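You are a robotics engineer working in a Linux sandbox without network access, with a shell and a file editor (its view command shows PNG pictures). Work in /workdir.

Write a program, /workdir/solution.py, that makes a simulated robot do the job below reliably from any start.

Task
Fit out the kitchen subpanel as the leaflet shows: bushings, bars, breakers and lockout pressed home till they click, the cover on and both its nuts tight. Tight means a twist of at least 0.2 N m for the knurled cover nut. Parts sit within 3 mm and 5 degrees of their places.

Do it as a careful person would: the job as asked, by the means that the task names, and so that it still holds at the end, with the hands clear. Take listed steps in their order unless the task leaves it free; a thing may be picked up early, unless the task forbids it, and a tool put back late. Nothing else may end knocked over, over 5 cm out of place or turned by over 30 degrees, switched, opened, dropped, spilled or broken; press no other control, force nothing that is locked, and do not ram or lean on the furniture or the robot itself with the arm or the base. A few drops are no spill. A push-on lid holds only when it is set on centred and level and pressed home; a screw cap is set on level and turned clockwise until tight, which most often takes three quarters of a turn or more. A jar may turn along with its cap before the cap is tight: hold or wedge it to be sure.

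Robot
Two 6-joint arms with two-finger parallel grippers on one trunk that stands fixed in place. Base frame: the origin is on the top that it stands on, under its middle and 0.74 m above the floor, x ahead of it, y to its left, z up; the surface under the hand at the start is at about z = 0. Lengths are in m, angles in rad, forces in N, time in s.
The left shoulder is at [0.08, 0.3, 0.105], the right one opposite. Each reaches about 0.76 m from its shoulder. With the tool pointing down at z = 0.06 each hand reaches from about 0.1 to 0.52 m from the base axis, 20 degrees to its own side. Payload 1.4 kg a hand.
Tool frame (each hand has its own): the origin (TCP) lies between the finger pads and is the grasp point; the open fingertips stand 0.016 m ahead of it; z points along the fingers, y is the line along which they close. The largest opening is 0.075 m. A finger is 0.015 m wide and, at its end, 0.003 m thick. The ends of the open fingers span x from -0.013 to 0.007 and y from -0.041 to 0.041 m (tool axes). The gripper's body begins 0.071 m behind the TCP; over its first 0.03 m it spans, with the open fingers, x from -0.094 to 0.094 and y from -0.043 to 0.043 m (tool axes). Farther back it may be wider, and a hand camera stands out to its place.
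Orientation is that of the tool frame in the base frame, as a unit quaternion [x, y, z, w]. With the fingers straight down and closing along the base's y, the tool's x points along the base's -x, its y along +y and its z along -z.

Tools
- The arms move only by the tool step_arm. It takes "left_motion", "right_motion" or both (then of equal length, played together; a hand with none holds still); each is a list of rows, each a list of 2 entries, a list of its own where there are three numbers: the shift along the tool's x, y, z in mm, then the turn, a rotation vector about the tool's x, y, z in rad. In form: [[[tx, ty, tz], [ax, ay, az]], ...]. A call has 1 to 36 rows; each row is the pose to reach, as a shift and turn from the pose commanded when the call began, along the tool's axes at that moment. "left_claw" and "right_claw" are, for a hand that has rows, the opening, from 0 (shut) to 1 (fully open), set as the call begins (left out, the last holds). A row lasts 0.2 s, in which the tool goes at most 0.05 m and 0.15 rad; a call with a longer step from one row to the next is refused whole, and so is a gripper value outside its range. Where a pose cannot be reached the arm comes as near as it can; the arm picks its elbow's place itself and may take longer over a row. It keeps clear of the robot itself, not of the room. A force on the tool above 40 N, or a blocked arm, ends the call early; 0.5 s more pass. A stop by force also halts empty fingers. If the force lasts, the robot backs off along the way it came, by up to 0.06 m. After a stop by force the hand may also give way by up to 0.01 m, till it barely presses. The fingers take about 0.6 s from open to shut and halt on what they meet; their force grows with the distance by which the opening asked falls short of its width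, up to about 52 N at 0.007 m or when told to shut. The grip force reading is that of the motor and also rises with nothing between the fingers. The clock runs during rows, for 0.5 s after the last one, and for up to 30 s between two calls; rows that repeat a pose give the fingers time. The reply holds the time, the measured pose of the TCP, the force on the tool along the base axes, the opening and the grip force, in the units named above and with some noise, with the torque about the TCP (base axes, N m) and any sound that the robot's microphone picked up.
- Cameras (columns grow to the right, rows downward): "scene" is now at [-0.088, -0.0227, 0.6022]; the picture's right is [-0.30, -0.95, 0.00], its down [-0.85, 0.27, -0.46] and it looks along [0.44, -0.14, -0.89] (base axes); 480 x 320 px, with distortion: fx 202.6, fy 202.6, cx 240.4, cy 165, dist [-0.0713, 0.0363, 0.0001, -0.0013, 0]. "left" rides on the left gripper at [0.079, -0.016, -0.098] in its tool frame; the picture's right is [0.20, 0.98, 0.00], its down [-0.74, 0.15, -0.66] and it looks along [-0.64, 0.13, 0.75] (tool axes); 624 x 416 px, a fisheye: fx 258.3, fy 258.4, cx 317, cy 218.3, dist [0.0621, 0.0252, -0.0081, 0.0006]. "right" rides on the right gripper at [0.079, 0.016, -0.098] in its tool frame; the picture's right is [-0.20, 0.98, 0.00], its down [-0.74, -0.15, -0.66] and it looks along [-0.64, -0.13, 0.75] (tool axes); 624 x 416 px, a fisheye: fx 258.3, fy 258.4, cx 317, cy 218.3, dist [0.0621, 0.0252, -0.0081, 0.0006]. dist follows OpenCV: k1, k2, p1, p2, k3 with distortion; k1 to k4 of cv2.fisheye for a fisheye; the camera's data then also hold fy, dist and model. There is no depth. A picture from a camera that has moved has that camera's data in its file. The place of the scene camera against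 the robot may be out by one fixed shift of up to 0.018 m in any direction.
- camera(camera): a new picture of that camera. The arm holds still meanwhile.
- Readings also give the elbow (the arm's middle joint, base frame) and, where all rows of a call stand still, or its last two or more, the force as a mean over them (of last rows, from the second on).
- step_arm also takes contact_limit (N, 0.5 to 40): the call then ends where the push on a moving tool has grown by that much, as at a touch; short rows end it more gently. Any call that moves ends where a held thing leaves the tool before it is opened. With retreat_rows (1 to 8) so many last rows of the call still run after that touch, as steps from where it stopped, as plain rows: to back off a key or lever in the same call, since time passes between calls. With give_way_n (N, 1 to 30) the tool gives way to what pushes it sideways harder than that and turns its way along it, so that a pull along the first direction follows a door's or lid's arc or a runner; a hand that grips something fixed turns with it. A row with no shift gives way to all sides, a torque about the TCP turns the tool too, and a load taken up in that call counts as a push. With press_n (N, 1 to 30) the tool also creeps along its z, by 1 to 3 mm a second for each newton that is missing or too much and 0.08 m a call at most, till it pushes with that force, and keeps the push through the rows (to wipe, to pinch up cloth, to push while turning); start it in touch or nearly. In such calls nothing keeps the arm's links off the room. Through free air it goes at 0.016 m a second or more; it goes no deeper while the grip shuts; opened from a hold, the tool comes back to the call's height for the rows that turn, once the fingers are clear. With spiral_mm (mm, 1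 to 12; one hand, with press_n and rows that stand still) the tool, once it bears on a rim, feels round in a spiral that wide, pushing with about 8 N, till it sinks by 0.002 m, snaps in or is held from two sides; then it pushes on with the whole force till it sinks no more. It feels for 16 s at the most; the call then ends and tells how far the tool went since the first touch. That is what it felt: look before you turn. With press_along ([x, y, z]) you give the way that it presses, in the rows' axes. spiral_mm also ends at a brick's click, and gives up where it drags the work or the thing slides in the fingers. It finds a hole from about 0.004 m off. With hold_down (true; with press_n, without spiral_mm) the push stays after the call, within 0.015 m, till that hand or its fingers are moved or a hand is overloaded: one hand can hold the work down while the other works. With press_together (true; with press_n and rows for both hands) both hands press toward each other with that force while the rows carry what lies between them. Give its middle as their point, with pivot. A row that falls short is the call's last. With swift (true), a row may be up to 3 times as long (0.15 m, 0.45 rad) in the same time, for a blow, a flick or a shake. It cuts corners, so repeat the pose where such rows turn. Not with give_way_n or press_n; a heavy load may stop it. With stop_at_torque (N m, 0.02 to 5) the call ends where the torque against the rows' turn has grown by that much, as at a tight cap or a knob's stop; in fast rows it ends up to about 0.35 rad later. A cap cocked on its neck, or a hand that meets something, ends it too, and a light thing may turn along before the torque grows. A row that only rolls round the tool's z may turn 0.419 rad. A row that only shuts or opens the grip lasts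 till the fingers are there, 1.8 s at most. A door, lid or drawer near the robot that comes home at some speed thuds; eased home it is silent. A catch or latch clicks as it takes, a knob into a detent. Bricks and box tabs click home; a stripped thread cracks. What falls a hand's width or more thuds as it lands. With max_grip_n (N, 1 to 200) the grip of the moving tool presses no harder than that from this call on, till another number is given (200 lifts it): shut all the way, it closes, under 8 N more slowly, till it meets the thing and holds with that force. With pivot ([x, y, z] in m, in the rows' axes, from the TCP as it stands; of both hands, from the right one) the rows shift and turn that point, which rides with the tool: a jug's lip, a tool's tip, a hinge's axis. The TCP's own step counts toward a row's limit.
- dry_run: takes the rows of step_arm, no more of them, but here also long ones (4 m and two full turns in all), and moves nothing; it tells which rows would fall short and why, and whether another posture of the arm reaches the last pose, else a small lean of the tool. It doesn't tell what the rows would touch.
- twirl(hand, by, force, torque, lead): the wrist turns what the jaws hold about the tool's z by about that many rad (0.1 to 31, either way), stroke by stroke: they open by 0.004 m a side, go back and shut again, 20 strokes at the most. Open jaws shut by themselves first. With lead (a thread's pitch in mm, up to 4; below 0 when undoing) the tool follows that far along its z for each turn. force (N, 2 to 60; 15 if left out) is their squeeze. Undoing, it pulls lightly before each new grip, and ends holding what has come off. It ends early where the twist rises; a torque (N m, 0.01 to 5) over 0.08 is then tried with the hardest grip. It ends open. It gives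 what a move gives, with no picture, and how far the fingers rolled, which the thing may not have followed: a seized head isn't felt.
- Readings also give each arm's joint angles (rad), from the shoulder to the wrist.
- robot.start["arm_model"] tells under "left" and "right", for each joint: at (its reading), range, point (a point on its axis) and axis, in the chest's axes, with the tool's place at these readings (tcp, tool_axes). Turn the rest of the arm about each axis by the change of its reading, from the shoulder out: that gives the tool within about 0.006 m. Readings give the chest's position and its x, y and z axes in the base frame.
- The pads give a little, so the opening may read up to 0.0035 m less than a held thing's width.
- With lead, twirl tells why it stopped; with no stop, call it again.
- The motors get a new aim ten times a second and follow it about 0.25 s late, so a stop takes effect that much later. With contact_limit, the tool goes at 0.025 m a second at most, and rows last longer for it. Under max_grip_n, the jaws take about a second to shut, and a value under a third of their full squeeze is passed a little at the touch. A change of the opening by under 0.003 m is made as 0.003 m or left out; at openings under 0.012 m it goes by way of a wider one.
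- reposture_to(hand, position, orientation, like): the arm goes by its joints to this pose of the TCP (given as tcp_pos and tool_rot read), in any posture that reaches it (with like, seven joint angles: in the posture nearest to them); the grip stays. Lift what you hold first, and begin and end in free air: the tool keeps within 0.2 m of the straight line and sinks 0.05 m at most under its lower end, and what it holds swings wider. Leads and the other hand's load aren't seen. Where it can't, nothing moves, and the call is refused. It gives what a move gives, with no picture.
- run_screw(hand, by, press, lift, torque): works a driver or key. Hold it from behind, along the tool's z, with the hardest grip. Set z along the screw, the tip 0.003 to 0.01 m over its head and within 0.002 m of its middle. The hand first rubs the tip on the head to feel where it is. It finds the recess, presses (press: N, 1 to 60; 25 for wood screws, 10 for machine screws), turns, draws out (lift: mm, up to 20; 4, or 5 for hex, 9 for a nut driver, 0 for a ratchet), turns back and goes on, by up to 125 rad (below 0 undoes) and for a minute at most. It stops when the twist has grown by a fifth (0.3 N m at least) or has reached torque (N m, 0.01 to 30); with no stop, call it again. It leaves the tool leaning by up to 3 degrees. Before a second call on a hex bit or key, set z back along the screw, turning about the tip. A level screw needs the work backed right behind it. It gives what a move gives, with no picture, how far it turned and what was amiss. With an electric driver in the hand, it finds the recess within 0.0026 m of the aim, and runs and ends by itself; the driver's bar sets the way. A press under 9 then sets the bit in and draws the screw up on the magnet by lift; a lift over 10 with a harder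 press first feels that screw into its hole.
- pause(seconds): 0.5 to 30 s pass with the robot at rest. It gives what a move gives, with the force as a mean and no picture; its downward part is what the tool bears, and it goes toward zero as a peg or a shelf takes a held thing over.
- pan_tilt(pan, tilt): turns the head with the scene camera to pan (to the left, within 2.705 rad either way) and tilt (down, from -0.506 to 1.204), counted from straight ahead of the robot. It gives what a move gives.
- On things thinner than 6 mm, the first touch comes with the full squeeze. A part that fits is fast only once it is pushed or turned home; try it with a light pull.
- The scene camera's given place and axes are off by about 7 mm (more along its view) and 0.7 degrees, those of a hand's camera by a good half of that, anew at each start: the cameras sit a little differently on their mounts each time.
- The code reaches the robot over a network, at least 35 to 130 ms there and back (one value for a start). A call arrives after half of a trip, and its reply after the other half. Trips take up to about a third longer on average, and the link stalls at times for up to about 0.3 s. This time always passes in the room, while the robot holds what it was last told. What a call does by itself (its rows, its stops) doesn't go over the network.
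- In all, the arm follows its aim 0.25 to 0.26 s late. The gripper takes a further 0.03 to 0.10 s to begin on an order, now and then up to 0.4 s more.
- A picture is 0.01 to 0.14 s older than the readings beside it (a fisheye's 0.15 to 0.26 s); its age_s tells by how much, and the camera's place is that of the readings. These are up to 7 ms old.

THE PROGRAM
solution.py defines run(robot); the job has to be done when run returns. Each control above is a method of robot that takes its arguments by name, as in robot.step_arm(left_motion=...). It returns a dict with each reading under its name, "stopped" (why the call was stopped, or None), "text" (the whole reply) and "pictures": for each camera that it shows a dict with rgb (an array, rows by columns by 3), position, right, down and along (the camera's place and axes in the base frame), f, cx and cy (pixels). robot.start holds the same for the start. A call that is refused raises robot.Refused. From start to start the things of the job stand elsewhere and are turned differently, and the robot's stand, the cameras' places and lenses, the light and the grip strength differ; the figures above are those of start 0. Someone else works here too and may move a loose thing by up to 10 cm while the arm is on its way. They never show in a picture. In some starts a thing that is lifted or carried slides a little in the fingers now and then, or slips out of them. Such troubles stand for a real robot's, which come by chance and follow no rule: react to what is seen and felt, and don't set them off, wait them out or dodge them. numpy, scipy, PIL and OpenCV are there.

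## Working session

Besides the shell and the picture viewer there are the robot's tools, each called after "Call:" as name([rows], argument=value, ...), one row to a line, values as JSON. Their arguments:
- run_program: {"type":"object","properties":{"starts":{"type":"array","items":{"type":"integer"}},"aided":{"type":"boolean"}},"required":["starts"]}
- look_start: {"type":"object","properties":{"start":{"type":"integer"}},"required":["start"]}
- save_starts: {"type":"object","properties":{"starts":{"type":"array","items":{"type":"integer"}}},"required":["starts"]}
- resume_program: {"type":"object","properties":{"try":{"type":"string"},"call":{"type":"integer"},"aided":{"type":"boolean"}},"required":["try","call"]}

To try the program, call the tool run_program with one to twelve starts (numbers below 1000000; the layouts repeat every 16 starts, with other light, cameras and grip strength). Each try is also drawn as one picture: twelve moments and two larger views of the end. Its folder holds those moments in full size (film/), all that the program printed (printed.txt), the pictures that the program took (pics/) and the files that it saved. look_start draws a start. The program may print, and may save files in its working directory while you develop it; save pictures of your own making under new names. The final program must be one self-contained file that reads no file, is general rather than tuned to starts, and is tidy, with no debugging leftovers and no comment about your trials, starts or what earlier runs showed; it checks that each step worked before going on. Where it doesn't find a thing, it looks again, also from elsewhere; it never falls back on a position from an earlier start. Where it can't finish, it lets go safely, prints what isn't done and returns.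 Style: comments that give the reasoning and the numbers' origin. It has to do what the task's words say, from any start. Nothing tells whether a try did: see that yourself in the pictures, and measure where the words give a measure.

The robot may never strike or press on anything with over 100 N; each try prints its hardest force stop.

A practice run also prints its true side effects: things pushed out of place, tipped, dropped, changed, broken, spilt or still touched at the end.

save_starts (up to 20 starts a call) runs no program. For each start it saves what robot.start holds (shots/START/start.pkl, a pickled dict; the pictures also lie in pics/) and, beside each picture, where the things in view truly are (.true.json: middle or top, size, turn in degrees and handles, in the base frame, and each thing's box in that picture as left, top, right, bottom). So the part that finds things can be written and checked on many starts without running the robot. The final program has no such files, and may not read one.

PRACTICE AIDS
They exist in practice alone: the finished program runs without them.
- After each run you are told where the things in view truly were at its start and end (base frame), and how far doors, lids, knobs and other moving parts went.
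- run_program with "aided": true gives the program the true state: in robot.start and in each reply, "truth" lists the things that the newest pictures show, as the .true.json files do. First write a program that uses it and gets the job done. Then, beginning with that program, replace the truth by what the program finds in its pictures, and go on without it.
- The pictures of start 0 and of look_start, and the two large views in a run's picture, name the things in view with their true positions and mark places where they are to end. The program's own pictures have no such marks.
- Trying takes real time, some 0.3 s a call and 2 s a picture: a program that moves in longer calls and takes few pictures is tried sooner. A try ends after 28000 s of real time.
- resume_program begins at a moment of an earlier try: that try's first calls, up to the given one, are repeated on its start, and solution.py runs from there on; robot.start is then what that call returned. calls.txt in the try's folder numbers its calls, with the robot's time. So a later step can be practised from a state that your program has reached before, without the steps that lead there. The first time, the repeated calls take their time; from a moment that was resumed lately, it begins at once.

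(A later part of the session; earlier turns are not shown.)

Call:
run_program(starts=[260,261,262,263,264,265,266,267,268,269,270,271])

```text
start 260: the program ran to its end; ended at 1442 s after 766 calls; force stops 0; side effects: none; picture: runs/044_start260/film.png
truly, at the start (base frame, m): subpanel cover middle [0.322, 0.167, 0.015], turned -79.0 degrees; cable bushing middle [0.264, -0.354, 0.011], turned -123.0 degrees; cable bushing middle [0.198, -0.455, 0.011], turned -104.0 degrees; cable bushing middle [0.138, -0.484, 0.011], turned -109.0 degrees; cable bushing middle [0.115, -0.579, 0.011], turned -109.0 degrees; white neutral bar middle [0.568, -0.056, 0.011], turned -92.0 degrees; green ground bar middle [0.55, 0.124, 0.011], turned -116.0 degrees; wide main breaker middle [0.429, -0.431, 0.034], turned -101.0 degrees; yellow topped breaker middle [0.323, -0.54, 0.034], turned -94.0 degrees; blue topped breaker middle [0.32, -0.414, 0.034], turned -83.0 degrees; white topped breaker middle [0.427, -0.581, 0.034], turned -110.0 degrees; yellow topped breaker middle [0.426, -0.517, 0.034], turned -101.0 degrees; yellow topped breaker middle [0.327, -0.596, 0.034], turned -86.0 degrees; blue topped breaker middle [0.314, -0.484, 0.034], turned -69.0 degrees; knurled cover nut middle [0.6, 0.038, 0.007], turned -62.0 degrees; knurled cover nut middle [0.675, 0.028, 0.007], turned -54.0 degrees
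truly, at the end (base frame, m): subpanel cover middle [0.33, -0.201, 0.077], turned -90.0 degrees; cable bushing middle [0.262, -0.17, 0.018], turned -52.0 degrees; wide main breaker middle [0.375, -0.116, 0.054], turned -90.0 degrees; yellow topped breaker middle [0.375, -0.242, 0.054], turned -90.0 degrees; blue topped breaker middle [0.375, -0.186, 0.054], turned -90.0 degrees; white topped breaker middle [0.375, -0.214, 0.054], turned -90.0 degrees; yellow topped breaker middle [0.375, -0.158, 0.054], turned -90.0 degrees; yellow topped breaker middle [0.375, -0.27, 0.054], turned -90.0 degrees; blue topped breaker middle [0.375, -0.298, 0.054], turned -90.0 degrees; knurled cover nut middle [0.3, -0.081, 0.072], turned -18.0 degrees; knurled cover nut middle [0.3, -0.319, 0.072], turned -109.0 degrees; handle lockout middle [0.365, -0.116, 0.086], turned -90.0 degrees

start 261: the program ran to its end; ended at 1445 s after 829 calls; force stops 0; side effects: none; picture: runs/044_start261/film.png
truly, at the start (base frame, m): subpanel cover middle [0.28, 0.171, 0.015], turned -75.0 degrees; cable bushing middle [0.219, -0.399, 0.011], turned -111.0 degrees; cable bushing middle [0.23, -0.47, 0.011], turned -58.0 degrees; cable bushing middle [0.153, -0.475, 0.011], turned -101.0 degrees; cable bushing middle [0.251, -0.619, 0.011], turned -96.0 degrees; white neutral bar middle [0.537, 0.033, 0.011], turned -79.0 degrees; green ground bar middle [0.553, 0.131, 0.011], turned -83.0 degrees; wide main breaker middle [0.421, -0.405, 0.034], turned -101.0 degrees; yellow topped breaker middle [0.311, -0.535, 0.034], turned -98.0 degrees; blue topped breaker middle [0.314, -0.417, 0.034], turned -92.0 degrees; white topped breaker middle [0.473, -0.602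, 0.034], turned -65.0 degrees; yellow topped breaker middle [0.431, -0.519, 0.034], turned -80.0 degrees; yellow topped breaker middle [0.374, -0.63, 0.034], turned -108.0 degrees; blue topped breaker middle [0.335, -0.485, 0.034], turned -95.0 degrees; knurled cover nut middle [0.448, 0.11, 0.007], turned -95.0 degrees; knurled cover nut middle [0.664, 0.026, 0.007], turned -89.0 degrees
truly, at the end (base frame, m): subpanel cover middle [0.329, -0.199, 0.077], turned -90.0 degrees; wide main breaker middle [0.375, -0.116, 0.054], turned -90.0 degrees; yellow topped breaker middle [0.375, -0.158, 0.054], turned -90.0 degrees; blue topped breaker middle [0.375, -0.186, 0.054], turned -90.0 degrees; white topped breaker middle [0.375, -0.214, 0.054], turned -90.0 degrees; yellow topped breaker middle [0.375, -0.242, 0.054], turned -90.0 degrees; yellow topped breaker middle [0.375, -0.27, 0.054], turned -90.0 degrees; blue topped breaker middle [0.375, -0.298, 0.054], turned -90.0 degrees; knurled cover nut middle [0.3, -0.081, 0.072], turned -114.0 degrees; knurled cover nut middle [0.3, -0.319, 0.072], turned 76.0 degrees; handle lockout middle [0.365, -0.116, 0.086], turned 90.0 degrees

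start 262: the program ran to its end; ended at 1331 s after 727 calls; force stops 0; side effects: none; picture: runs/044_start262/film.png
truly, at the start (base frame, m): subpanel cover middle [0.214, -0.046, 0.015], turned -114.0 degrees; cable bushing middle [0.225, -0.486, 0.011], turned -91.0 degrees; cable bushing middle [0.181, -0.55, 0.011], turned -91.0 degrees; cable bushing middle [0.144, -0.624, 0.011], turned -125.0 degrees; cable bushing middle [0.222, -0.72, 0.011], turned -72.0 degrees; white neutral bar middle [0.537, -0.105, 0.011], turned -87.0 degrees; green ground bar middle [0.424, 0.114, 0.011], turned -73.0 degrees; wide main breaker middle [0.425, -0.501, 0.034], turned -102.0 degrees; yellow topped breaker middle [0.327, -0.629, 0.034], turned -87.0 degrees; blue topped breaker middle [0.321, -0.517, 0.034], turned -89.0 degrees; white topped breaker middle [0.423, -0.717, 0.034], turned -101.0 degrees; yellow topped breaker middle [0.424, -0.614, 0.034], turned -97.0 degrees; yellow topped breaker middle [0.316, -0.683, 0.034], turned -91.0 degrees; blue topped breaker middle [0.332, -0.567, 0.034], turned -88.0 degrees; knurled cover nut middle [0.456, -0.164, 0.007], turned -78.0 degrees; knurled cover nut middle [0.596, -0.024, 0.007], turned -129.0 degrees
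truly, at the end (base frame, m): subpanel cover middle [0.33, -0.301, 0.077], turned -90.0 degrees; cable bushing middle [0.262, -0.33, 0.018], turned -60.0 degrees; cable bushing middle [0.262, -0.39, 0.018], turned 122.0 degrees; white neutral bar middle [0.3, -0.248, 0.031], turned -90.0 degrees; green ground bar middle [0.3, -0.352, 0.031], turned -90.0 degrees; wide main breaker middle [0.375, -0.216, 0.054], turned -90.0 degrees; yellow topped breaker middle [0.375, -0.258, 0.054], turned -90.0 degrees; blue topped breaker middle [0.375, -0.286, 0.054], turned -90.0 degrees; white topped breaker middle [0.375, -0.314, 0.054], turned -90.0 degrees; yellow topped breaker middle [0.375, -0.37, 0.054], turned -89.0 degrees; yellow topped breaker middle [0.375, -0.342, 0.054], turned -90.0 degrees; blue topped breaker middle [0.375, -0.398, 0.054], turned -90.0 degrees; knurled cover nut middle [0.3, -0.181, 0.072], turned -44.0 degrees; knurled cover nut middle [0.3, -0.419, 0.072], turned 88.0 degrees; handle lockout middle [0.365, -0.216, 0.086], turned 89.0 degrees

start 263: the program ran to its end; ended at 1336 s after 719 calls; force stops 0; side effects: none; picture: runs/044_start263/film.png
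truly, at the start (base frame, m): subpanel cover middle [0.287, 0.161, 0.015], turned -79.0 degrees; cable bushing middle [0.187, -0.324, 0.011], turned -74.0 degrees; cable bushing middle [0.144, -0.463, 0.011], turned -127.0 degrees; cable bushing middle [0.209, -0.536, 0.011], turned -109.0 degrees; cable bushing middle [0.146, -0.598, 0.011], turned -80.0 degrees; white neutral bar middle [0.459, 0.027, 0.011], turned -112.0 degrees; green ground bar middle [0.537, 0.121, 0.011], turned -69.0 degrees; wide main breaker middle [0.453, -0.392, 0.034], turned -79.0 degrees; yellow topped breaker middle [0.336, -0.531, 0.034], turned -101.0 degrees; blue topped breaker middle [0.328, -0.377, 0.034], turned -58.0 degrees; white topped breaker middle [0.455, -0.598, 0.034], turned -87.0 degrees; yellow topped breaker middle [0.47, -0.458, 0.034], turned -87.0 degrees; yellow topped breaker middle [0.433, -0.53, 0.034], turned -83.0 degrees; blue topped breaker middle [0.376, -0.47, 0.034], turned -95.0 degrees; knurled cover nut middle [0.595, -0.028, 0.007], turned -122.0 degrees; knurled cover nut middle [0.572, 0.05, 0.007], turned -102.0 degrees
truly, at the end (base frame, m): subpanel cover middle [0.331, -0.201, 0.077], turned -90.0 degrees; wide main breaker middle [0.375, -0.116, 0.054], turned -90.0 degrees; yellow topped breaker middle [0.375, -0.158, 0.054], turned -90.0 degrees; blue topped breaker middle [0.375, -0.298, 0.054], turned -90.0 degrees; white topped breaker middle [0.375, -0.214, 0.054], turned -90.0 degrees; yellow topped breaker middle [0.375, -0.27, 0.054], turned -90.0 degrees; yellow topped breaker middle [0.375, -0.242, 0.054], turned -90.0 degrees; blue topped breaker middle [0.375, -0.186, 0.054], turned -89.0 degrees; knurled cover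 nut middle [0.3, -0.319, 0.072], turned -148.0 degrees; knurled cover nut middle [0.3, -0.081, 0.072], turned -73.0 degrees; handle lockout middle [0.365, -0.116, 0.086], turned 90.0 degrees

start 264: the program ran to its end; ended at 1607 s after 485 calls; force stops 0; side effects: none; picture: runs/044_start264/film.png
truly, at the start (base frame, m): subpanel cover middle [0.274, 0.17, 0.015], turned -100.0 degrees; cable bushing middle [0.333, -0.38, 0.011], turned -69.0 degrees; cable bushing middle [0.166, -0.358, 0.011], turned -105.0 degrees; cable bushing middle [0.238, -0.46, 0.011], turned -80.0 degrees; cable bushing middle [0.209, -0.567, 0.011], turned -98.0 degrees; white neutral bar middle [0.511, 0.04, 0.011], turned -89.0 degrees; green ground bar middle [0.565, 0.031, 0.011], turned -120.0 degrees; wide main breaker middle [0.428, -0.432, 0.034], turned -84.0 degrees; yellow topped breaker middle [0.323, -0.527, 0.034], turned -86.0 degrees; blue topped breaker middle [0.334, -0.427, 0.034], turned -91.0 degrees; white topped breaker middle [0.457, -0.56, 0.034], turned -81.0 degrees; yellow topped breaker middle [0.53, -0.509, 0.034], turned -95.0 degrees; yellow topped breaker middle [0.337, -0.639, 0.034], turned -105.0 degrees; blue topped breaker middle [0.319, -0.472, 0.034], turned -89.0 degrees; knurled cover nut middle [0.506, -0.057, 0.007], turned -76.0 degrees; knurled cover nut middle [0.599, 0.125, 0.007], turned -76.0 degrees
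truly, at the end (base frame, m): subpanel cover middle [0.274, 0.17, 0.015], turned -100.0 degrees; cable bushing middle [0.262, -0.17, 0.018], turned -98.0 degrees; cable bushing middle [0.262, -0.29, 0.018], turned 4.0 degrees; cable bushing middle [0.262, -0.23, 0.018], turned -96.0 degrees; cable bushing middle [0.262, -0.11, 0.018], turned -67.0 degrees; white neutral bar middle [0.3, -0.148, 0.031], turned 90.0 degrees; green ground bar middle [0.495, -0.401, 0.04], turned -159.0 degrees; wide main breaker middle [0.447, -0.435, 0.034], turned -90.0 degrees; yellow topped breaker middle [0.323, -0.527, 0.034], turned -86.0 degrees; blue topped breaker middle [0.334, -0.427, 0.034], turned -91.0 degrees; white topped breaker middle [0.457, -0.56, 0.034], turned -81.0 degrees; yellow topped breaker middle [0.53, -0.509, 0.034], turned -95.0 degrees; yellow topped breaker middle [0.337, -0.639, 0.034], turned -105.0 degrees; blue topped breaker middle [0.319, -0.472, 0.034], turned -89.0 degrees; knurled cover nut middle [0.506, -0.057, 0.007], turned -76.0 degrees; knurled cover nut middle [0.599, 0.125, 0.007], turned -76.0 degrees

start 265: the program ran to its end; ended at 1444 s after 786 calls; force stops 1, the hardest at 40 N; side effects: none; picture: runs/044_start265/film.png
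truly, at the start (base frame, m): subpanel cover middle [0.282, 0.168, 0.015], turned -119.0 degrees; cable bushing middle [0.329, -0.364, 0.011], turned -82.0 degrees; cable bushing middle [0.235, -0.474, 0.011], turned -65.0 degrees; cable bushing middle [0.161, -0.448, 0.011], turned -118.0 degrees; cable bushing middle [0.191, -0.571, 0.011], turned -114.0 degrees; white neutral bar middle [0.481, -0.044, 0.011], turned -67.0 degrees; green ground bar middle [0.538, 0.146, 0.011], turned -114.0 degrees; wide main breaker middle [0.441, -0.404, 0.034], turned -52.0 degrees; yellow topped breaker middle [0.31, -0.525, 0.034], turned -104.0 degrees; blue topped breaker middle [0.323, -0.424, 0.034], turned -88.0 degrees; white topped breaker middle [0.421, -0.584, 0.034], turned -61.0 degrees; yellow topped breaker middle [0.426, -0.502, 0.034], turned -84.0 degrees; yellow topped breaker middle [0.309, -0.596, 0.034], turned -91.0 degrees; blue topped breaker middle [0.191, -0.342, 0.034], turned -68.0 degrees; knurled cover nut middle [0.547, 0.022, 0.007], turned -66.0 degrees; knurled cover nut middle [0.606, 0.035, 0.007], turned -64.0 degrees
truly, at the end (base frame, m): subpanel cover middle [0.33, -0.2, 0.077], turned -90.0 degrees; wide main breaker middle [0.375, -0.116, 0.054], turned -90.0 degrees; yellow topped breaker middle [0.375, -0.158, 0.054], turned -90.0 degrees; blue topped breaker middle [0.375, -0.186, 0.054], turned -90.0 degrees; white topped breaker middle [0.375, -0.214, 0.054], turned -90.0 degrees; yellow topped breaker middle [0.375, -0.242, 0.054], turned -90.0 degrees; yellow topped breaker middle [0.375, -0.27, 0.054], turned -90.0 degrees; blue topped breaker middle [0.375, -0.298, 0.054], turned -90.0 degrees; knurled cover nut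 middle [0.3, -0.081, 0.072], turned -40.0 degrees; knurled cover nut middle [0.3, -0.319, 0.072], turned 96.0 degrees; handle lockout middle [0.365, -0.116, 0.086], turned 90.0 degrees

start 266: the program ran to its end; ended at 1347 s after 724 calls; force stops 0; side effects: none; picture: runs/044_start266/film.png
truly, at the start (base frame, m): subpanel cover middle [0.265, 0.205, 0.015], turned -73.0 degrees; cable bushing middle [0.175, -0.31, 0.011], turned -88.0 degrees; cable bushing middle [0.139, -0.417, 0.011], turned -79.0 degrees; cable bushing middle [0.121, -0.491, 0.011], turned -89.0 degrees; cable bushing middle [0.244, -0.533, 0.011], turned -53.0 degrees; white neutral bar middle [0.442, 0.103, 0.011], turned -70.0 degrees; green ground bar middle [0.464, 0.2, 0.011], turned -91.0 degrees; wide main breaker middle [0.378, -0.351, 0.034], turned -98.0 degrees; yellow topped breaker middle [0.261, -0.469, 0.034], turned -95.0 degrees; blue topped breaker middle [0.271, -0.355, 0.034], turned -92.0 degrees; white topped breaker middle [0.457, -0.513, 0.034], turned -96.0 degrees; yellow topped breaker middle [0.401, -0.429, 0.034], turned -87.0 degrees; yellow topped breaker middle [0.34, -0.55, 0.034], turned -87.0 degrees; blue topped breaker middle [0.259, -0.398, 0.034], turned -89.0 degrees; knurled cover nut middle [0.4, -0.019, 0.007], turned -101.0 degrees; knurled cover nut middle [0.549, 0.175, 0.007], turned -118.0 degrees
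truly, at the end (base frame, m): subpanel cover middle [0.279, -0.15, 0.077], turned -90.0 degrees; wide main breaker middle [0.325, -0.066, 0.054], turned -90.0 degrees; yellow topped breaker middle [0.325, -0.192, 0.054], turned -90.0 degrees; blue topped breaker middle [0.325, -0.248, 0.054], turned -90.0 degrees; white topped breaker middle [0.325, -0.164, 0.054], turned -90.0 degrees; yellow topped breaker middle [0.325, -0.108, 0.054], turned -90.0 degrees; yellow topped breaker middle [0.325, -0.22, 0.054], turned -90.0 degrees; blue topped breaker middle [0.325, -0.136, 0.054], turned -90.0 degrees; knurled cover nut middle [0.25, -0.269, 0.072], turned -80.0 degrees; knurled cover nut middle [0.25, -0.031, 0.072], turned 101.0 degrees; handle lockout middle [0.315, -0.066, 0.086], turned 90.0 degrees

start 267: the program ran to its end; ended at 1414 s after 761 calls; force stops 0; side effects: none; picture: runs/044_start267/film.png
truly, at the start (base frame, m): subpanel cover middle [0.27, 0.202, 0.015], turned -86.0 degrees; cable bushing middle [0.162, -0.234, 0.011], turned -86.0 degrees; cable bushing middle [0.261, -0.362, 0.011], turned -81.0 degrees; cable bushing middle [0.157, -0.465, 0.011], turned -85.0 degrees; cable bushing middle [0.24, -0.548, 0.011], turned -113.0 degrees; white neutral bar middle [0.421, 0.047, 0.011], turned -97.0 degrees; green ground bar middle [0.504, 0.088, 0.011], turned -114.0 degrees; wide main breaker middle [0.44, -0.365, 0.034], turned -67.0 degrees; yellow topped breaker middle [0.314, -0.496, 0.034], turned -85.0 degrees; blue topped breaker middle [0.336, -0.377, 0.034], turned -95.0 degrees; white topped breaker middle [0.426, -0.568, 0.034], turned -61.0 degrees; yellow topped breaker middle [0.423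, -0.47, 0.034], turned -103.0 degrees; yellow topped breaker middle [0.331, -0.568, 0.034], turned -88.0 degrees; blue topped breaker middle [0.322, -0.442, 0.034], turned -89.0 degrees; knurled cover nut middle [0.607, -0.021, 0.007], turned -111.0 degrees; knurled cover nut middle [0.561, 0.064, 0.007], turned -67.0 degrees
truly, at the end (base frame, m): subpanel cover middle [0.33, -0.151, 0.077], turned -90.0 degrees; wide main breaker middle [0.375, -0.066, 0.054], turned -90.0 degrees; yellow topped breaker middle [0.375, -0.192, 0.054], turned -90.0 degrees; blue topped breaker middle [0.375, -0.136, 0.054], turned -90.0 degrees; white topped breaker middle [0.375, -0.164, 0.054], turned -90.0 degrees; yellow topped breaker middle [0.375, -0.108, 0.054], turned -90.0 degrees; yellow topped breaker middle [0.375, -0.22, 0.054], turned -90.0 degrees; blue topped breaker middle [0.375, -0.248, 0.054], turned -90.0 degrees; knurled cover nut middle [0.3, -0.269, 0.072], turned 111.0 degrees; knurled cover nut middle [0.3, -0.031, 0.072], turned -39.0 degrees; handle lockout middle [0.365, -0.066, 0.086], turned 90.0 degrees

start 268: the program ran to its end; ended at 1564 s after 897 calls; force stops 2, the hardest at 45 N; side effects: none; picture: runs/044_start268/film.png
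truly, at the start (base frame, m): subpanel cover middle [0.273, 0.156, 0.015], turned -92.0 degrees; cable bushing middle [0.212, -0.356, 0.011], turned -84.0 degrees; cable bushing middle [0.167, -0.427, 0.011], turned -66.0 degrees; cable bushing middle [0.121, -0.5, 0.011], turned -59.0 degrees; cable bushing middle [0.297, -0.642, 0.011], turned -66.0 degrees; white neutral bar middle [0.428, 0.112, 0.011], turned -74.0 degrees; green ground bar middle [0.448, 0.22, 0.011], turned -57.0 degrees; wide main breaker middle [0.434, -0.409, 0.034], turned -96.0 degrees; yellow topped breaker middle [0.325, -0.534, 0.034], turned -101.0 degrees; blue topped breaker middle [0.335, -0.421, 0.034], turned -74.0 degrees; white topped breaker middle [0.513, -0.577, 0.034], turned -76.0 degrees; yellow topped breaker middle [0.444, -0.49, 0.034], turned -98.0 degrees; yellow topped breaker middle [0.356, -0.59, 0.034], turned -92.0 degrees; blue topped breaker middle [0.336, -0.484, 0.034], turned -87.0 degrees; knurled cover nut middle [0.432, 0.025, 0.007], turned -81.0 degrees; knurled cover nut middle [0.677, 0.02, 0.007], turned -124.0 degrees
truly, at the end (base frame, m): subpanel cover middle [0.331, -0.2, 0.077], turned -90.0 degrees; wide main breaker middle [0.375, -0.116, 0.054], turned -90.0 degrees; yellow topped breaker middle [0.375, -0.158, 0.054], turned -90.0 degrees; blue topped breaker middle [0.375, -0.186, 0.054], turned -90.0 degrees; white topped breaker middle [0.375, -0.214, 0.054], turned -90.0 degrees; yellow topped breaker middle [0.375, -0.27, 0.054], turned -90.0 degrees; yellow topped breaker middle [0.375, -0.242, 0.054], turned -90.0 degrees; blue topped breaker middle [0.375, -0.298, 0.054], turned -90.0 degrees; knurled cover nut middle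 [0.3, -0.081, 0.072], turned 170.0 degrees; knurled cover nut middle [0.3, -0.319, 0.072], turned 35.0 degrees; handle lockout middle [0.365, -0.116, 0.086], turned -90.0 degrees

start 269: the program ran to its end; ended at 1573 s after 879 calls; force stops 0; side effects: none; picture: runs/044_start269/film.png
truly, at the start (base frame, m): subpanel cover middle [0.268, 0.164, 0.015], turned -99.0 degrees; cable bushing middle [0.196, -0.365, 0.011], turned -93.0 degrees; cable bushing middle [0.198, -0.465, 0.011], turned -55.0 degrees; cable bushing middle [0.178, -0.518, 0.011], turned -90.0 degrees; cable bushing middle [0.196, -0.596, 0.011], turned -124.0 degrees; white neutral bar middle [0.549, 0.016, 0.011], turned -68.0 degrees; green ground bar middle [0.52, 0.129, 0.011], turned -95.0 degrees; wide main breaker middle [0.435, -0.398, 0.034], turned -72.0 degrees; yellow topped breaker middle [0.332, -0.543, 0.034], turned -77.0 degrees; blue topped breaker middle [0.31, -0.38, 0.034], turned -86.0 degrees; white topped breaker middle [0.549, -0.561, 0.034], turned -89.0 degrees; yellow topped breaker middle [0.422, -0.482, 0.034], turned -106.0 degrees; yellow topped breaker middle [0.413, -0.613, 0.034], turned -83.0 degrees; blue topped breaker middle [0.318, -0.474, 0.034], turned -100.0 degrees; knurled cover nut middle [0.428, 0.12, 0.007], turned -56.0 degrees; knurled cover nut middle [0.62, 0.009, 0.007], turned -82.0 degrees
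truly, at the end (base frame, m): subpanel cover middle [0.331, -0.2, 0.077], turned -90.0 degrees; cable bushing middle [0.262, -0.11, 0.018], turned -60.0 degrees; wide main breaker middle [0.375, -0.116, 0.054], turned -90.0 degrees; yellow topped breaker middle [0.375, -0.242, 0.054], turned -90.0 degrees; blue topped breaker middle [0.375, -0.186, 0.054], turned -90.0 degrees; white topped breaker middle [0.375, -0.214, 0.054], turned -90.0 degrees; yellow topped breaker middle [0.375, -0.158, 0.054], turned -90.0 degrees; yellow topped breaker middle [0.375, -0.27, 0.054], turned -90.0 degrees; blue topped breaker middle [0.375, -0.298, 0.054], turned -90.0 degrees; knurled cover nut middle [0.3, -0.081, 0.072], turned -74.0 degrees; knurled cover nut middle [0.3, -0.319, 0.072], turned -91.0 degrees; handle lockout middle [0.365, -0.116, 0.086], turned 90.0 degrees

start 270: the program ran to its end; ended at 1443 s after 798 calls; force stops 0; side effects: none; picture: runs/044_start270/film.png
truly, at the start (base frame, m): subpanel cover middle [0.331, 0.175, 0.015], turned -102.0 degrees; cable bushing middle [0.151, -0.306, 0.011], turned -120.0 degrees; cable bushing middle [0.292, -0.385, 0.011], turned -117.0 degrees; cable bushing middle [0.19, -0.494, 0.011], turned -109.0 degrees; cable bushing middle [0.243, -0.551, 0.011], turned -110.0 degrees; white neutral bar middle [0.486, 0.052, 0.011], turned -91.0 degrees; green ground bar middle [0.539, 0.159, 0.011], turned -125.0 degrees; wide main breaker middle [0.47, -0.326, 0.034], turned -88.0 degrees; yellow topped breaker middle [0.317, -0.531, 0.034], turned -84.0 degrees; blue topped breaker middle [0.378, -0.411, 0.034], turned -104.0 degrees; white topped breaker middle [0.447,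 -0.598, 0.034], turned -103.0 degrees; yellow topped breaker middle [0.439, -0.496, 0.034], turned -76.0 degrees; yellow topped breaker middle [0.35, -0.606, 0.034], turned -117.0 degrees; blue topped breaker middle [0.341, -0.465, 0.034], turned -96.0 degrees; knurled cover nut middle [0.619, 0.015, 0.007], turned -67.0 degrees; knurled cover nut middle [0.531, 0.04, 0.007], turned -117.0 degrees
truly, at the end (base frame, m): subpanel cover middle [0.331, -0.201, 0.077], turned -90.0 degrees; wide main breaker middle [0.375, -0.116, 0.054], turned -90.0 degrees; yellow topped breaker middle [0.375, -0.27, 0.054], turned -90.0 degrees; blue topped breaker middle [0.375, -0.186, 0.054], turned -90.0 degrees; white topped breaker middle [0.375, -0.214, 0.054], turned -90.0 degrees; yellow topped breaker middle [0.375, -0.242, 0.054], turned -90.0 degrees; yellow topped breaker middle [0.375, -0.158, 0.054], turned -90.0 degrees; blue topped breaker middle [0.375, -0.298, 0.054], turned -89.0 degrees; knurled cover nut middle [0.3, -0.319, 0.072], turned 118.0 degrees; knurled cover nut middle [0.3, -0.081, 0.072], turned -91.0 degrees; handle lockout middle [0.365, -0.116, 0.086], turned 90.0 degrees

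start 271: the program ran to its end; ended at 1457 s after 780 calls; force stops 0; side effects: none; picture: runs/044_start271/film.png
truly, at the start (base frame, m): subpanel cover middle [0.318, 0.161, 0.015], turned -78.0 degrees; cable bushing middle [0.143, -0.36, 0.011], turned -103.0 degrees; cable bushing middle [0.153, -0.461, 0.011], turned -69.0 degrees; cable bushing middle [0.233, -0.448, 0.011], turned -88.0 degrees; cable bushing middle [0.223, -0.611, 0.011], turned -104.0 degrees; white neutral bar middle [0.525, 0.014, 0.011], turned -116.0 degrees; green ground bar middle [0.475, 0.071, 0.011], turned -92.0 degrees; wide main breaker middle [0.428, -0.409, 0.034], turned -70.0 degrees; yellow topped breaker middle [0.334, -0.532, 0.034], turned -82.0 degrees; blue topped breaker middle [0.311, -0.395, 0.034], turned -99.0 degrees; white topped breaker middle [0.502, -0.579, 0.034], turned -94.0 degrees; yellow topped breaker middle [0.452, -0.532, 0.034], turned -89.0 degrees; yellow topped breaker middle [0.338, -0.636, 0.034], turned -72.0 degrees; blue topped breaker middle [0.323, -0.478, 0.034], turned -91.0 degrees; knurled cover nut middle [0.443, -0.093, 0.007], turned -86.0 degrees; knurled cover nut middle [0.602, 0.071, 0.007], turned -116.0 degrees
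truly, at the end (base frame, m): subpanel cover middle [0.329, -0.2, 0.077], turned -90.0 degrees; wide main breaker middle [0.375, -0.116, 0.054], turned -90.0 degrees; yellow topped breaker middle [0.375, -0.158, 0.054], turned -90.0 degrees; blue topped breaker middle [0.375, -0.186, 0.054], turned -90.0 degrees; white topped breaker middle [0.375, -0.214, 0.054], turned -90.0 degrees; yellow topped breaker middle [0.375, -0.27, 0.054], turned -90.0 degrees; yellow topped breaker middle [0.375, -0.242, 0.054], turned -90.0 degrees; blue topped breaker middle [0.375, -0.298, 0.054], turned -90.0 degrees; knurled cover nut middle [0.3, -0.319, 0.072], turned 145.0 degrees; knurled cover nut middle [0.3, -0.081, 0.072], turned -88.0 degrees; handle lockout middle [0.365, -0.116, 0.086], turned 90.0 degrees
```

```bash
cd /workdir; N=14 python dev/sum.py 044 | grep -v "lowered\|SLID" | cut -c1-170 | head -120
```

```text
## 044_start260
<5 ground> [446s p53 m163] set down at [0.18 0.06 0. ] up [0. 0. 1.] 0.31 [-1.17 1.38 -1.74 0.37 0. -0.44]
<14 nut> [886s p107 m405] set down at [0.2 0.04 0. ] up [0. 0. 1.] 0.45 [-1.29 1.33 -1.75 0.27 0.58 1.82]
<15 nut> [1153s p119 m510] raked [-44.1 51.8 -0.6] [ 4.8 -2.2 6.8]
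   [1177s p124 m524] set down at [0.2 0.02 0. ] up [0. 0. 1.] 0.43 [-1.36 1.34 -1.79 0.42 0.7 1.6 ]
<16 lockout> [1442s p138 m628] FINISHED 17
## 044_start261
<4 neutral> [330s p40 m134] set down at [ 0.18 -0.04 0. ] up [0. 0. 1.] 0.43 [-1.14 1.52 -1.95 0.97 -0.23 -0.4 ]
<5 ground> [441s p52 m194] set down at [0.16 0.02 0. ] up [0. 0. 1.] 0.29 [-1.29 0.97 -1.27 -0.03 0.09 -0.31]
<14 nut> [903s p106 m461] set down at [0.2 0.06 0. ] up [0. 0. 1.] 0.31 [-0.95 1.31 -1.7 0.36 0.01 0.39]
<15 nut> [1152s p117 m562] raked [-43.7 48.8 0.4] [ 5.1 -3. 6.3]
   [1180s p122 m581] set down at [0.22 0.04 0. ] up [0. 0. 1.] 0.43 [-0.73 1.34 -1.79 0.37 -0.69 -1.68]
<16 lockout> [1445s p135 m694] FINISHED 17
## 044_start262
<1 bushing> [161s p20 m44] TROUBLE the bushing isn't where it was
<5 ground> [400s p48 m156] set down at [0.28 0.12 0. ] up [0. 0. 1.] 0.39 [-0.65 1.28 -1.62 0.31 0.01 0.14]
<15 nut> [1069s p108 m500] set down at [ 0.26 -0.08 0. ] up [0. 0. 1.] 0.45 [ 1.11 1.36 -1.82 0.4 -0.75 -1.63]
<16 lockout> [1331s p120 m607] FINISHED 17
## 044_start263
<5 ground> [387s p42 m150] set down at [0.16 0.04 0. ] up [0. 0. 1.] 0.34 [-1.26 1.52 -1.87 0.59 -0.07 -0.27]
<14 nut> [839s p96 m399] set down at [0.2 0.04 0. ] up [0. 0. 1.] 0.45 [-1.27 1.37 -1.77 0.34 0.47 1.86]
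<15 nut> [1056s p105 m479] TROUBLE the nut isn't where it was
   [1082s p110 m497] set down at [0.2 0.04 0. ] up [0. 0. 1.] 0.45 [-1.21 1.4 -1.79 0.37 0.38 1.79]
<16 lockout> [1336s p123 m596] FINISHED 17
## 044_start264
<4 neutral> [359s p46 m120] TROUBLE the neutral isn't where it was
   [423s p50 m125] aside [0.242 0.056 0.009] [0.241 0.051 0.016]
   [423s p50 m125] TROUBLE no neutral is within reach
   [527s p56 m141] set down at [0.18 0. 0. ] up [0. 0. 1.] 0.41 [-1.05 1.29 -1.61 0.36 -0.07 1.06]
<5 ground> [647s p68 m193] set down at [ 0.46 -0.4 0. ] up [0. 0. 1.] 0.32 [-0.29 1.4 -1.85 1.1 0.14 0.27]
   [677s p71 m200] TROUBLE the ground isn't where it was
   [786s p85 m215] TROUBLE no ground is to be seen
   [910s p99 m231] TROUBLE no ground is to be seen
   [1044s p113 m247] TROUBLE no ground is to be seen
   [1165s p127 m263] TROUBLE no ground is to be seen
   [1310s p141 m279] TROUBLE no ground is to be seen
   [1449s p155 m295] TROUBLE no ground is to be seen
   [1580s p169 m311] TROUBLE no ground is to be seen
   [1580s p169 m311] GAVE UP no ground is to be seen
   [1607s p171 m314] FINISHED 5
## 044_start265
<3 bushing> [292s p31 m93] UNSEEN bushing
<5 ground> [417s p46 m156] set down at [0.18 0.02 0. ] up [0. 0. 1.] 0.41 [-1.07 1.22 -1.54 0.27 0.02 0.54]
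<10 yellow> [734s p85 m328] note right stopped in row 4: the force on the tool passed its limit at 40 N ['stopped in row 4: the force on the tool passed
   [749s p86 m339] on top [-0.7 0.4 1.5] [-3.1 -0.5 -0.1]
<14 nut> [928s p106 m441] set down at [0.2 0.04 0. ] up [0. 0. 1.] 0.44 [-1.21 1.34 -1.75 0.28 0.51 1.76]
<15 nut> [1172s p116 m544] set down at [0.18 0.04 0. ] up [0. 0. 1.] 0.45 [-0.84 1.33 -1.78 0.24 -0.66 -1.83]
<16 lockout> [1444s p128 m658] FINISHED 17
## 044_start266
<4 neutral> [343s p37 m121] set down at [0.14 0.08 0. ] up [0. 0. 1.] 0.28 [-1.28 1.45 -1.85 0.37 0.03 -0.38]
<5 ground> [437s p48 m164] set down at [0.14 0.08 0. ] up [0. 0. 1.] 0.31 [-1.28 1.45 -1.85 0.38 0.03 -0.38]
<14 nut> [893s p102 m411] set down at [0.18 0.08 0. ] up [0. 0. 1.] 0.39 [-0.97 1.42 -1.86 0.43 0.03 0.62]
<16 lockout> [1347s p121 m603] FINISHED 17
## 044_start267
<4 neutral> [371s p42 m141] DONE neutral in place 0
<5 ground> [405s p45 m158] set down at [0.16 0.02 0. ] up [0. 0. 1.] 0.38 [-1.12 1.29 -1.63 0.34 -0.07 0.62]
<14 nut> [891s p100 m426] set down at [0.2 0.04 0. ] up [0. 0. 1.] 0.44 [-1.16 1.39 -1.8 0.35 0.33 1.72]
<15 nut> [1139s p110 m527] set down at [0.28 0.06 0. ] up [0. 0. 1.] 0.42 [-0.51 1.32 -1.8 0.48 -0.84 -1.55]
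<16 lockout> [1414s p124 m637] FINISHED 17
## 044_start268
<4 neutral> [337s p39 m131] set down at [ 0.2 -0.02 0. ] up [0. 0. 1.] 0.4 [-1.03 1.17 -1.46 0.31 -0.05 1.05]
<5 ground> [433s p51 m178] set down at [ 0.2 -0.02 0. ] up [0. 0. 1.] 0.43 [-1.04 1.17 -1.46 0.3 -0.05 1.06]
   [514s p61 m222] note right stopped in row 3: the force on the tool passed its limit at 40 N ['stopped in row 3: the force on the tool passed
<6 main> [554s p67 m248] note right stopped in row 7: the held thing left the tool ['stopped in row 7: the held thing left the tool']
   [554s p67 m248] TROUBLE the main has slipped out
<8 blue> [673s p82 m316] note right stopped in row 4: the held thing left the tool ['stopped in row 4: the held thing left the tool']
   [673s p82 m316] TROUBLE the blue has slipped out
   [790s p95 m388] note right stopped in row 3: the force on the tool passed its limit at 45 N ['stopped in row 3: the force on the tool passed
   [806s p96 m398] on top [-1.2 -0.1 3.1] [-4. -0.6 -1.2]
<12 blue> [924s p110 m461] set down at [ 0.263 -0.515 0.002] up [0. 0.18 0.98] 0.43 [-0.38 1.29 -1.78 0.17 -1.06 -1.95]
<15 nut> [1260s p134 m612] raked [-43.5 48.9 -1.7] [ 5.2 -2.5 6.6]
   [1292s p139 m632] set down at [0.2 0.04 0. ] up [0. 0. 1.] 0.45 [-0.79 1.32 -1.76 0.26 -0.72 -1.88]
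<16 lockout> [1564s p152 m745] FINISHED 17
## 044_start269
<4 neutral> [330s p38 m132] set down at [ 0.2 -0.02 0. ] up [0. 0. 1.] 0.41 [-1.28 1.33 -1.71 0.5 0.51 1.21]
<5 ground> [429s p50 m180] set down at [ 0.2 -0.02 0. ] up [0. 0. 1.] 0.42 [-0.96 1.08 -1.37 0.18 -0.16 0.93]
   [437s p51 m182] note left stopped in row 5 (left hand): the held thing left the tool ['stopped in row 5 (left hand): the held thing left the
   [437s p51 m182] TROUBLE the ground has slipped out
<11 yellow> [769s p90 m380] note right stopped in row 9: the held thing left the tool ['stopped in row 9: the held thing left the tool']
   [769s p90 m380] TROUBLE the yellow has slipped out
   [814s p95 m395] set down at [ 0.16 -0.153 0.012] up [-0. 1. 0.] 2.2 [ 1.18 1.78 -2.17 0.3 0.06 2. ]
   [875s p100 m416] set down at [0.44 0.04 0. ] up [0. 0. 1.] 0.88 [-0.2 0.97 -1.53 0.81 -1. 1.89]
<14 nut> [1073s p121 m522] set down at [0.2 0.04 0. ] up [0. 0. 1.] 0.33 [-0.93 1.27 -1.66 0.34 -0.07 0.64]
<15 nut> [1302s p131 m616] set down at [0.22 0.04 0. ] up [0. 0. 1.] 0.44 [-1.25 1.24 -1.7 0.19 0.69 1.83]
   [1573s p145 m734] FINISHED 17
## 044_start270
<4 neutral> [356s p39 m139] set down at [0.2 0.02 0. ] up [0. 0. 1.] 0.36 [-1.01 1.19 -1.51 0.3 -0.02 0.46]
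<5 ground> [453s p50 m184] set down at [0.2 0.02 0. ] up [0. 0. 1.] 0.4 [-1.02 1.21 -1.53 0.32 -0.02 0.46]
   [529s p60 m222] DONE ground in place 0
<14 nut> [922s p105 m453] set down at [0.2 0.04 0. ] up [0. 0. 1.] 0.42 [-1.15 1.39 -1.77 0.33 0.38 1.65]
<15 nut> [1136s p113 m538] aside [0.291 0.216 0.002] [0.293 0.215 0. ]
   [1149s p114 m540] TROUBLE the nut can't be gripped where it is
   [1172s p119 m555] set down at [0.18 0.04 0. ] up [0. 0. 1.] 0.45 [-0.8 1.31 -1.79 0.24 -0.77 -1.95]
<16 lockout> [1443s p132 m666] FINISHED 17
## 044_start271
<0 bushing> [100s p16 m19] TROUBLE the bushing isn't where it was
<5 ground> [406s p47 m150] set down at [0.18 0.06 0. ] up [0. 0. 1.] 0.29 [-1.21 1.39 -1.75 0.42 -0.02 -0.37]
<10 yellow> [694s p81 m308] note right stopped in row 5: the held thing left the tool ['stopped in row 5: the held thing left the tool']
   [694s p81 m308] TROUBLE the yellow has slipped out
<14 nut> [915s p107 m427] set down at [0.2 0.04 0. ] up [0. 0. 1.] 0.45 [-1.27 1.38 -1.78 0.33 0.47 1.82]
<15 nut> [1130s p115 m509] aside [0.114 0.106 0.002] [0.114 0.106 0. ]
   [1176s p118 m519] raked [-1.4 76.8 0.9] [ 2.7 -4.3 6.8]
   [1456s p134 m646] FINISHED 17
```

```bash
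cd /workdir; python dev/sum.py 044_start264 30 125 | grep -v "box 0\|align\|held\|press\|lowered" | cut -c1-170 | head -50; echo ....; python dev/sum.py 044_start264 340 700 | grep -v "box 0\|align\|held \|press\|lowered" | cut -c1-170 | head -70
```

```text
## 044_start264
[44s p8 m10] new cover [ 0.273 0.169 -0.001] -9 up [-0. -0. 1.] -1.4
[44s p8 m10] survey left [-0.95 1.46 -1.33 -0.1 -0.06 0.05] missing ['yellow', 'blue', 'bushing', 'lockout', 'ground', 'white', 'main', 'neutral', 'nut']
[49s p9 m11] new ground [ 0.56 0.03 -0.011] -30 up [-0. 0. 1.] -10.7
[49s p9 m11] new neutral [ 0.505 0.038 -0.009] 1 up [-0. 0. 1.] -9.4
[49s p9 m11] new nut [ 0.591 0.126 -0.006] 0 up [-0. -0. 1.] -6.1
[49s p9 m11] new nut [ 0.499 -0.049 -0.006] 0 up [-0. -0. 1.] -5.7
[49s p9 m11] survey left [-0.19 0.98 -0.77 0.24 -0.05 0.02] missing ['yellow', 'blue', 'bushing', 'lockout', 'white', 'main']
[56s p10 m12] survey left [-0.2 1.45 -1.31 -0.1 -0.06 0.03] missing ['yellow', 'blue', 'bushing', 'lockout', 'white', 'main']
[61s p11 m14] new yellow [ 0.322 -0.533 -0.002] 4 up [-0. 0. 1.] -2.4
[61s p11 m14] new yellow [ 0.337 -0.644 -0.002] -14 up [-0. -0. 1.] -1.6
[61s p11 m14] new bushing [ 0.208 -0.574 0.001] 0 up [-0. 0. 1.] 0.6
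[61s p11 m14] new white [ 0.457 -0.564 -0.004] 10 up [-0. -0. 1.] -4.1
[61s p11 m14] survey right [-1.11 1.08 -0.87 -0.06 -0.03 -0.02] missing ['yellow', 'blue', 'bushing', 'lockout', 'main']
[64s p12 m15] new blue [ 0.334 -0.431 0.001] 1 up [-0. -0. 1.] 0.7
[64s p12 m15] new blue [ 0.321 -0.476 -0.001] 2 up [-0. -0. 1.] -0.7
[64s p12 m15] new bushing [ 0.239 -0.465 0. ] 0 up [-0. 0. 1.] 0.3
[64s p12 m15] new bushing [ 0.333 -0.384 -0.001] 0 up [-0. 0. 1.] -0.9
[64s p12 m15] new lockout [ 0.131 -0.535 0.001] -55 up [-0. -0. 1.] 0.8
[64s p12 m15] survey right [-0.84 1.47 -1.38 -0.04 -0.03 -0.04] missing ['yellow', 'bushing', 'main']
[70s p13 m16] new yellow [ 0.533 -0.51 -0.004] -4 up [-0. 0. 1.] -4.0
[70s p13 m16] survey right [-0.36 0.91 -0.67 0.12 -0.04 0.77] missing ['bushing', 'main']
[75s p14 m17] new bushing [ 0.168 -0.361 0. ] 0 up [-0. -0. 1.] 0.2
[75s p14 m17] survey right [ 0.25 1.95 -1.8 -0.1 -0.03 -0.15] missing ['main']
[80s p15 m18] survey right [ 0.63 0.96 -0.78 0.28 -0.06 -0.04] missing ['main']
[83s p16 m19] survey right [ 1.13 1.03 -0.79 -0.08 -0.03 -0.06] missing ['main']
[93s p17 m21] survey left [ 0.81 1.86 -1.69 -0.13 -0.06 0.79] missing ['main']
[97s p18 m22] survey left [ 0.08 0.9 -0.62 0.17 -0.06 0.79] missing ['main']
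[100s p19 m23] survey left [ 0.33 1.88 -1.7 -0.14 -0.06 0.79] missing ['main']
[105s p20 m25] survey right [-1.36 1.07 -0.86 -0.06 -0.03 -0.01] missing ['main']
[108s p21 m26] see bushing -0.09 0.6 33 0.28 [-4.3 1.2 1.5 0. -0.2 -0. ]
[108s p21 m26] survey right [-0.89 0.91 -0.69 0.23 -0.03 -0.78] missing ['main']
[114s p22 m27] survey right [-0.11 0.9 -0.66 0.12 -0.04 0.77] missing ['main']
[118s p23 m28] survey right [ 0.52 2.02 -1.84 -0.13 -0.03 0.62] missing ['main']
[118s p23 m28] ===== 0 bushing cpu 28
[118s p23 m28] ckpt 51
....
## 044_start264
[341s p43 m113] note right None ['heard: snap']
[347s p44 m117] check 0.68 73 [ 0.9 -0.5 -0.4 -0.5 0.1 0. ]
[347s p44 m117] DONE bushing in place 1
[347s p44 m117] ===== 4 neutral cpu 96
[347s p44 m117] ckpt 161
[356s p45 m119] pick left neutral 79 [-2.9 -4.2 -0.8 -0. 0. 0.7] z -4.4 cost 1.1 lean 0.1 0.0 play 8.0 0
[359s p46 m120] see neutral -0.3 0.42 61 0.16 [ 29. 29.6 4.3 0. -0. -16.3]
[359s p46 m120] TROUBLE the neutral isn't where it was
[359s p46 m120] ckpt 166 trouble
[390s p49 m123] new neutral [ 0.555 -0.172 0.017] 151 up [ 0.7 0.14 -0.7 ] -6.9
[390s p49 m123] survey left [-0.44 0.98 -0.78 0.25 -0.05 0.02] missing ['main']
[423s p50 m125] aside [0.242 0.056 0.009] [0.241 0.051 0.016]
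[423s p50 m125] TROUBLE no neutral is within reach
[423s p50 m125] ckpt 175 trouble
[464s p53 m128] new neutral [0.432 0.094 0. ] -4 up [-0. -0. 1.] 0.2
[464s p53 m128] survey right [ 0.41 0.88 -0.46 -0.06 -0.06 -0.06] missing ['main']
[483s p54 m130] pick left neutral 76 [ 2. -1.2 -3.4 0. -0. -1.1] z -3.2 cost 0.91 lean 0.0 0.0 play 8.0 0
[498s p55 m131] pick left neutral 21 [ 0.3 -1.7 1.5 -0. 0. 0.2] z -1.7 cost 0.91 lean 0.0 0.0 play 8.0 0
[521s p55 m137] bench -1.2 [0. 1. 1.5]
[523s p55 m139] at grasp [ 0.2 -0.6 -0.5] [ 4.9 -2.6 -1. ]
[524s p55 m140] gripped 8.9 10.4 [-0.1 -0.4 2. ] [-2.4 1.2 0. ]
[524s p56 m140] hold 0.9 83 [-0.2 0.1 0.1 0.2 -0.2 0.4]
[527s p56 m141] set down at [0.18 0. 0. ] up [0. 0. 1.] 0.41 [-1.05 1.29 -1.61 0.36 -0.07 1.06]
[553s p57 m146] down [-0.5 2.4 -1.5 0.3 0.5 -0.2] [ 0.6 -2.5 1.5]
[567s p59 m150] pick right neutral 77 [ 3.8 0.1 3.3 0. -0. -179.2] z 1.8 cost 0.3 lean 0.0 0.0 play 8.0 0
[569s p60 m151] pick right neutral 74 [-0.9 -1.2 -0.1 -0. 0. 0.2] z 1.7 cost 0.3 lean 0.0 0.0 play 8.0 0
[572s p61 m152] pick right neutral 21 [ 0.4 0.8 0.5 -0. 0. -0.5] z 2.2 cost 0.3 lean 0.0 0.0 play 8.0 0
[584s p61 m158] bench -1.0 [ 0.2 -0.1 0.6]
[587s p61 m161] at grasp [0.2 0.5 0.3] [-0.2 1. -0.9]
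[588s p61 m162] gripped 8.9 10.4 [ 0.4 -0.3 1.6] [ 1.1 0.8 -0.5]
[588s p62 m162] hold 0.75 88 [ 0.6 -0.3 0.3 -0. -0.1 -0.2]
[596s p63 m164] bar end -0.25 0.55
[604s p64 m169] note right None ['heard: snap']
[611s p65 m173] check 0.77 99 [-1.1 -0.8 4.3 -0.4 2.3 -0.2]
[611s p65 m173] DONE neutral in place 1
[611s p65 m173] ===== 5 ground cpu 234
[611s p65 m173] ckpt 238
[615s p66 m174] pick right ground 81 [-4.6 5.5 3.2 0. -0. 2.1] z -1.7 cost 1.44 lean 0.6 0.0 play 8.0 0
[621s p67 m175] pick right ground 21 [-2.2 2.7 -2. -0. 0. 0.5] z -3.7 cost 1.44 lean 0.6 0.0 play 8.0 0
[637s p67 m184] bench 3.5 [-7.8 -4.6 0. ]
[643s p67 m191] at grasp [ 0.8 -1.1 0.2] [-8.1 -4.5 -1.5]
[644s p67 m192] gripped 8.9 10.4 [1. 0.4 1.9] [-6.5 -3.8 -1.9]
[644s p68 m192] hold 0.96 103 [-3.6 -0.8 0.7 0.1 0.4 0.1]
[647s p68 m193] set down at [ 0.46 -0.4 0. ] up [0. 0. 1.] 0.32 [-0.29 1.4 -1.85 1.1 0.14 0.27]
[671s p69 m197] down [ 6.5 32.6 51.6 7.7 -1.7 0.5] [-0.9 0.8 0.9]
[677s p71 m200] see ground -0.22 0.37 103 0.17 [ -4.9 23. 0.3 -3.7 -15.4 18.2]
[677s p71 m200] see yellow -0.42 0.64 35 0.23 [ 0.4 -2.2 0.9 -0. -0.4 1.9]
[677s p71 m200] TROUBLE the ground isn't where it was
[677s p71 m200] ckpt 271 trouble
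[694s p74 m203] survey right [-0.36 1.08 -0.88 -0.05 -0.03 -0.04] missing ['ground', 'main']
```

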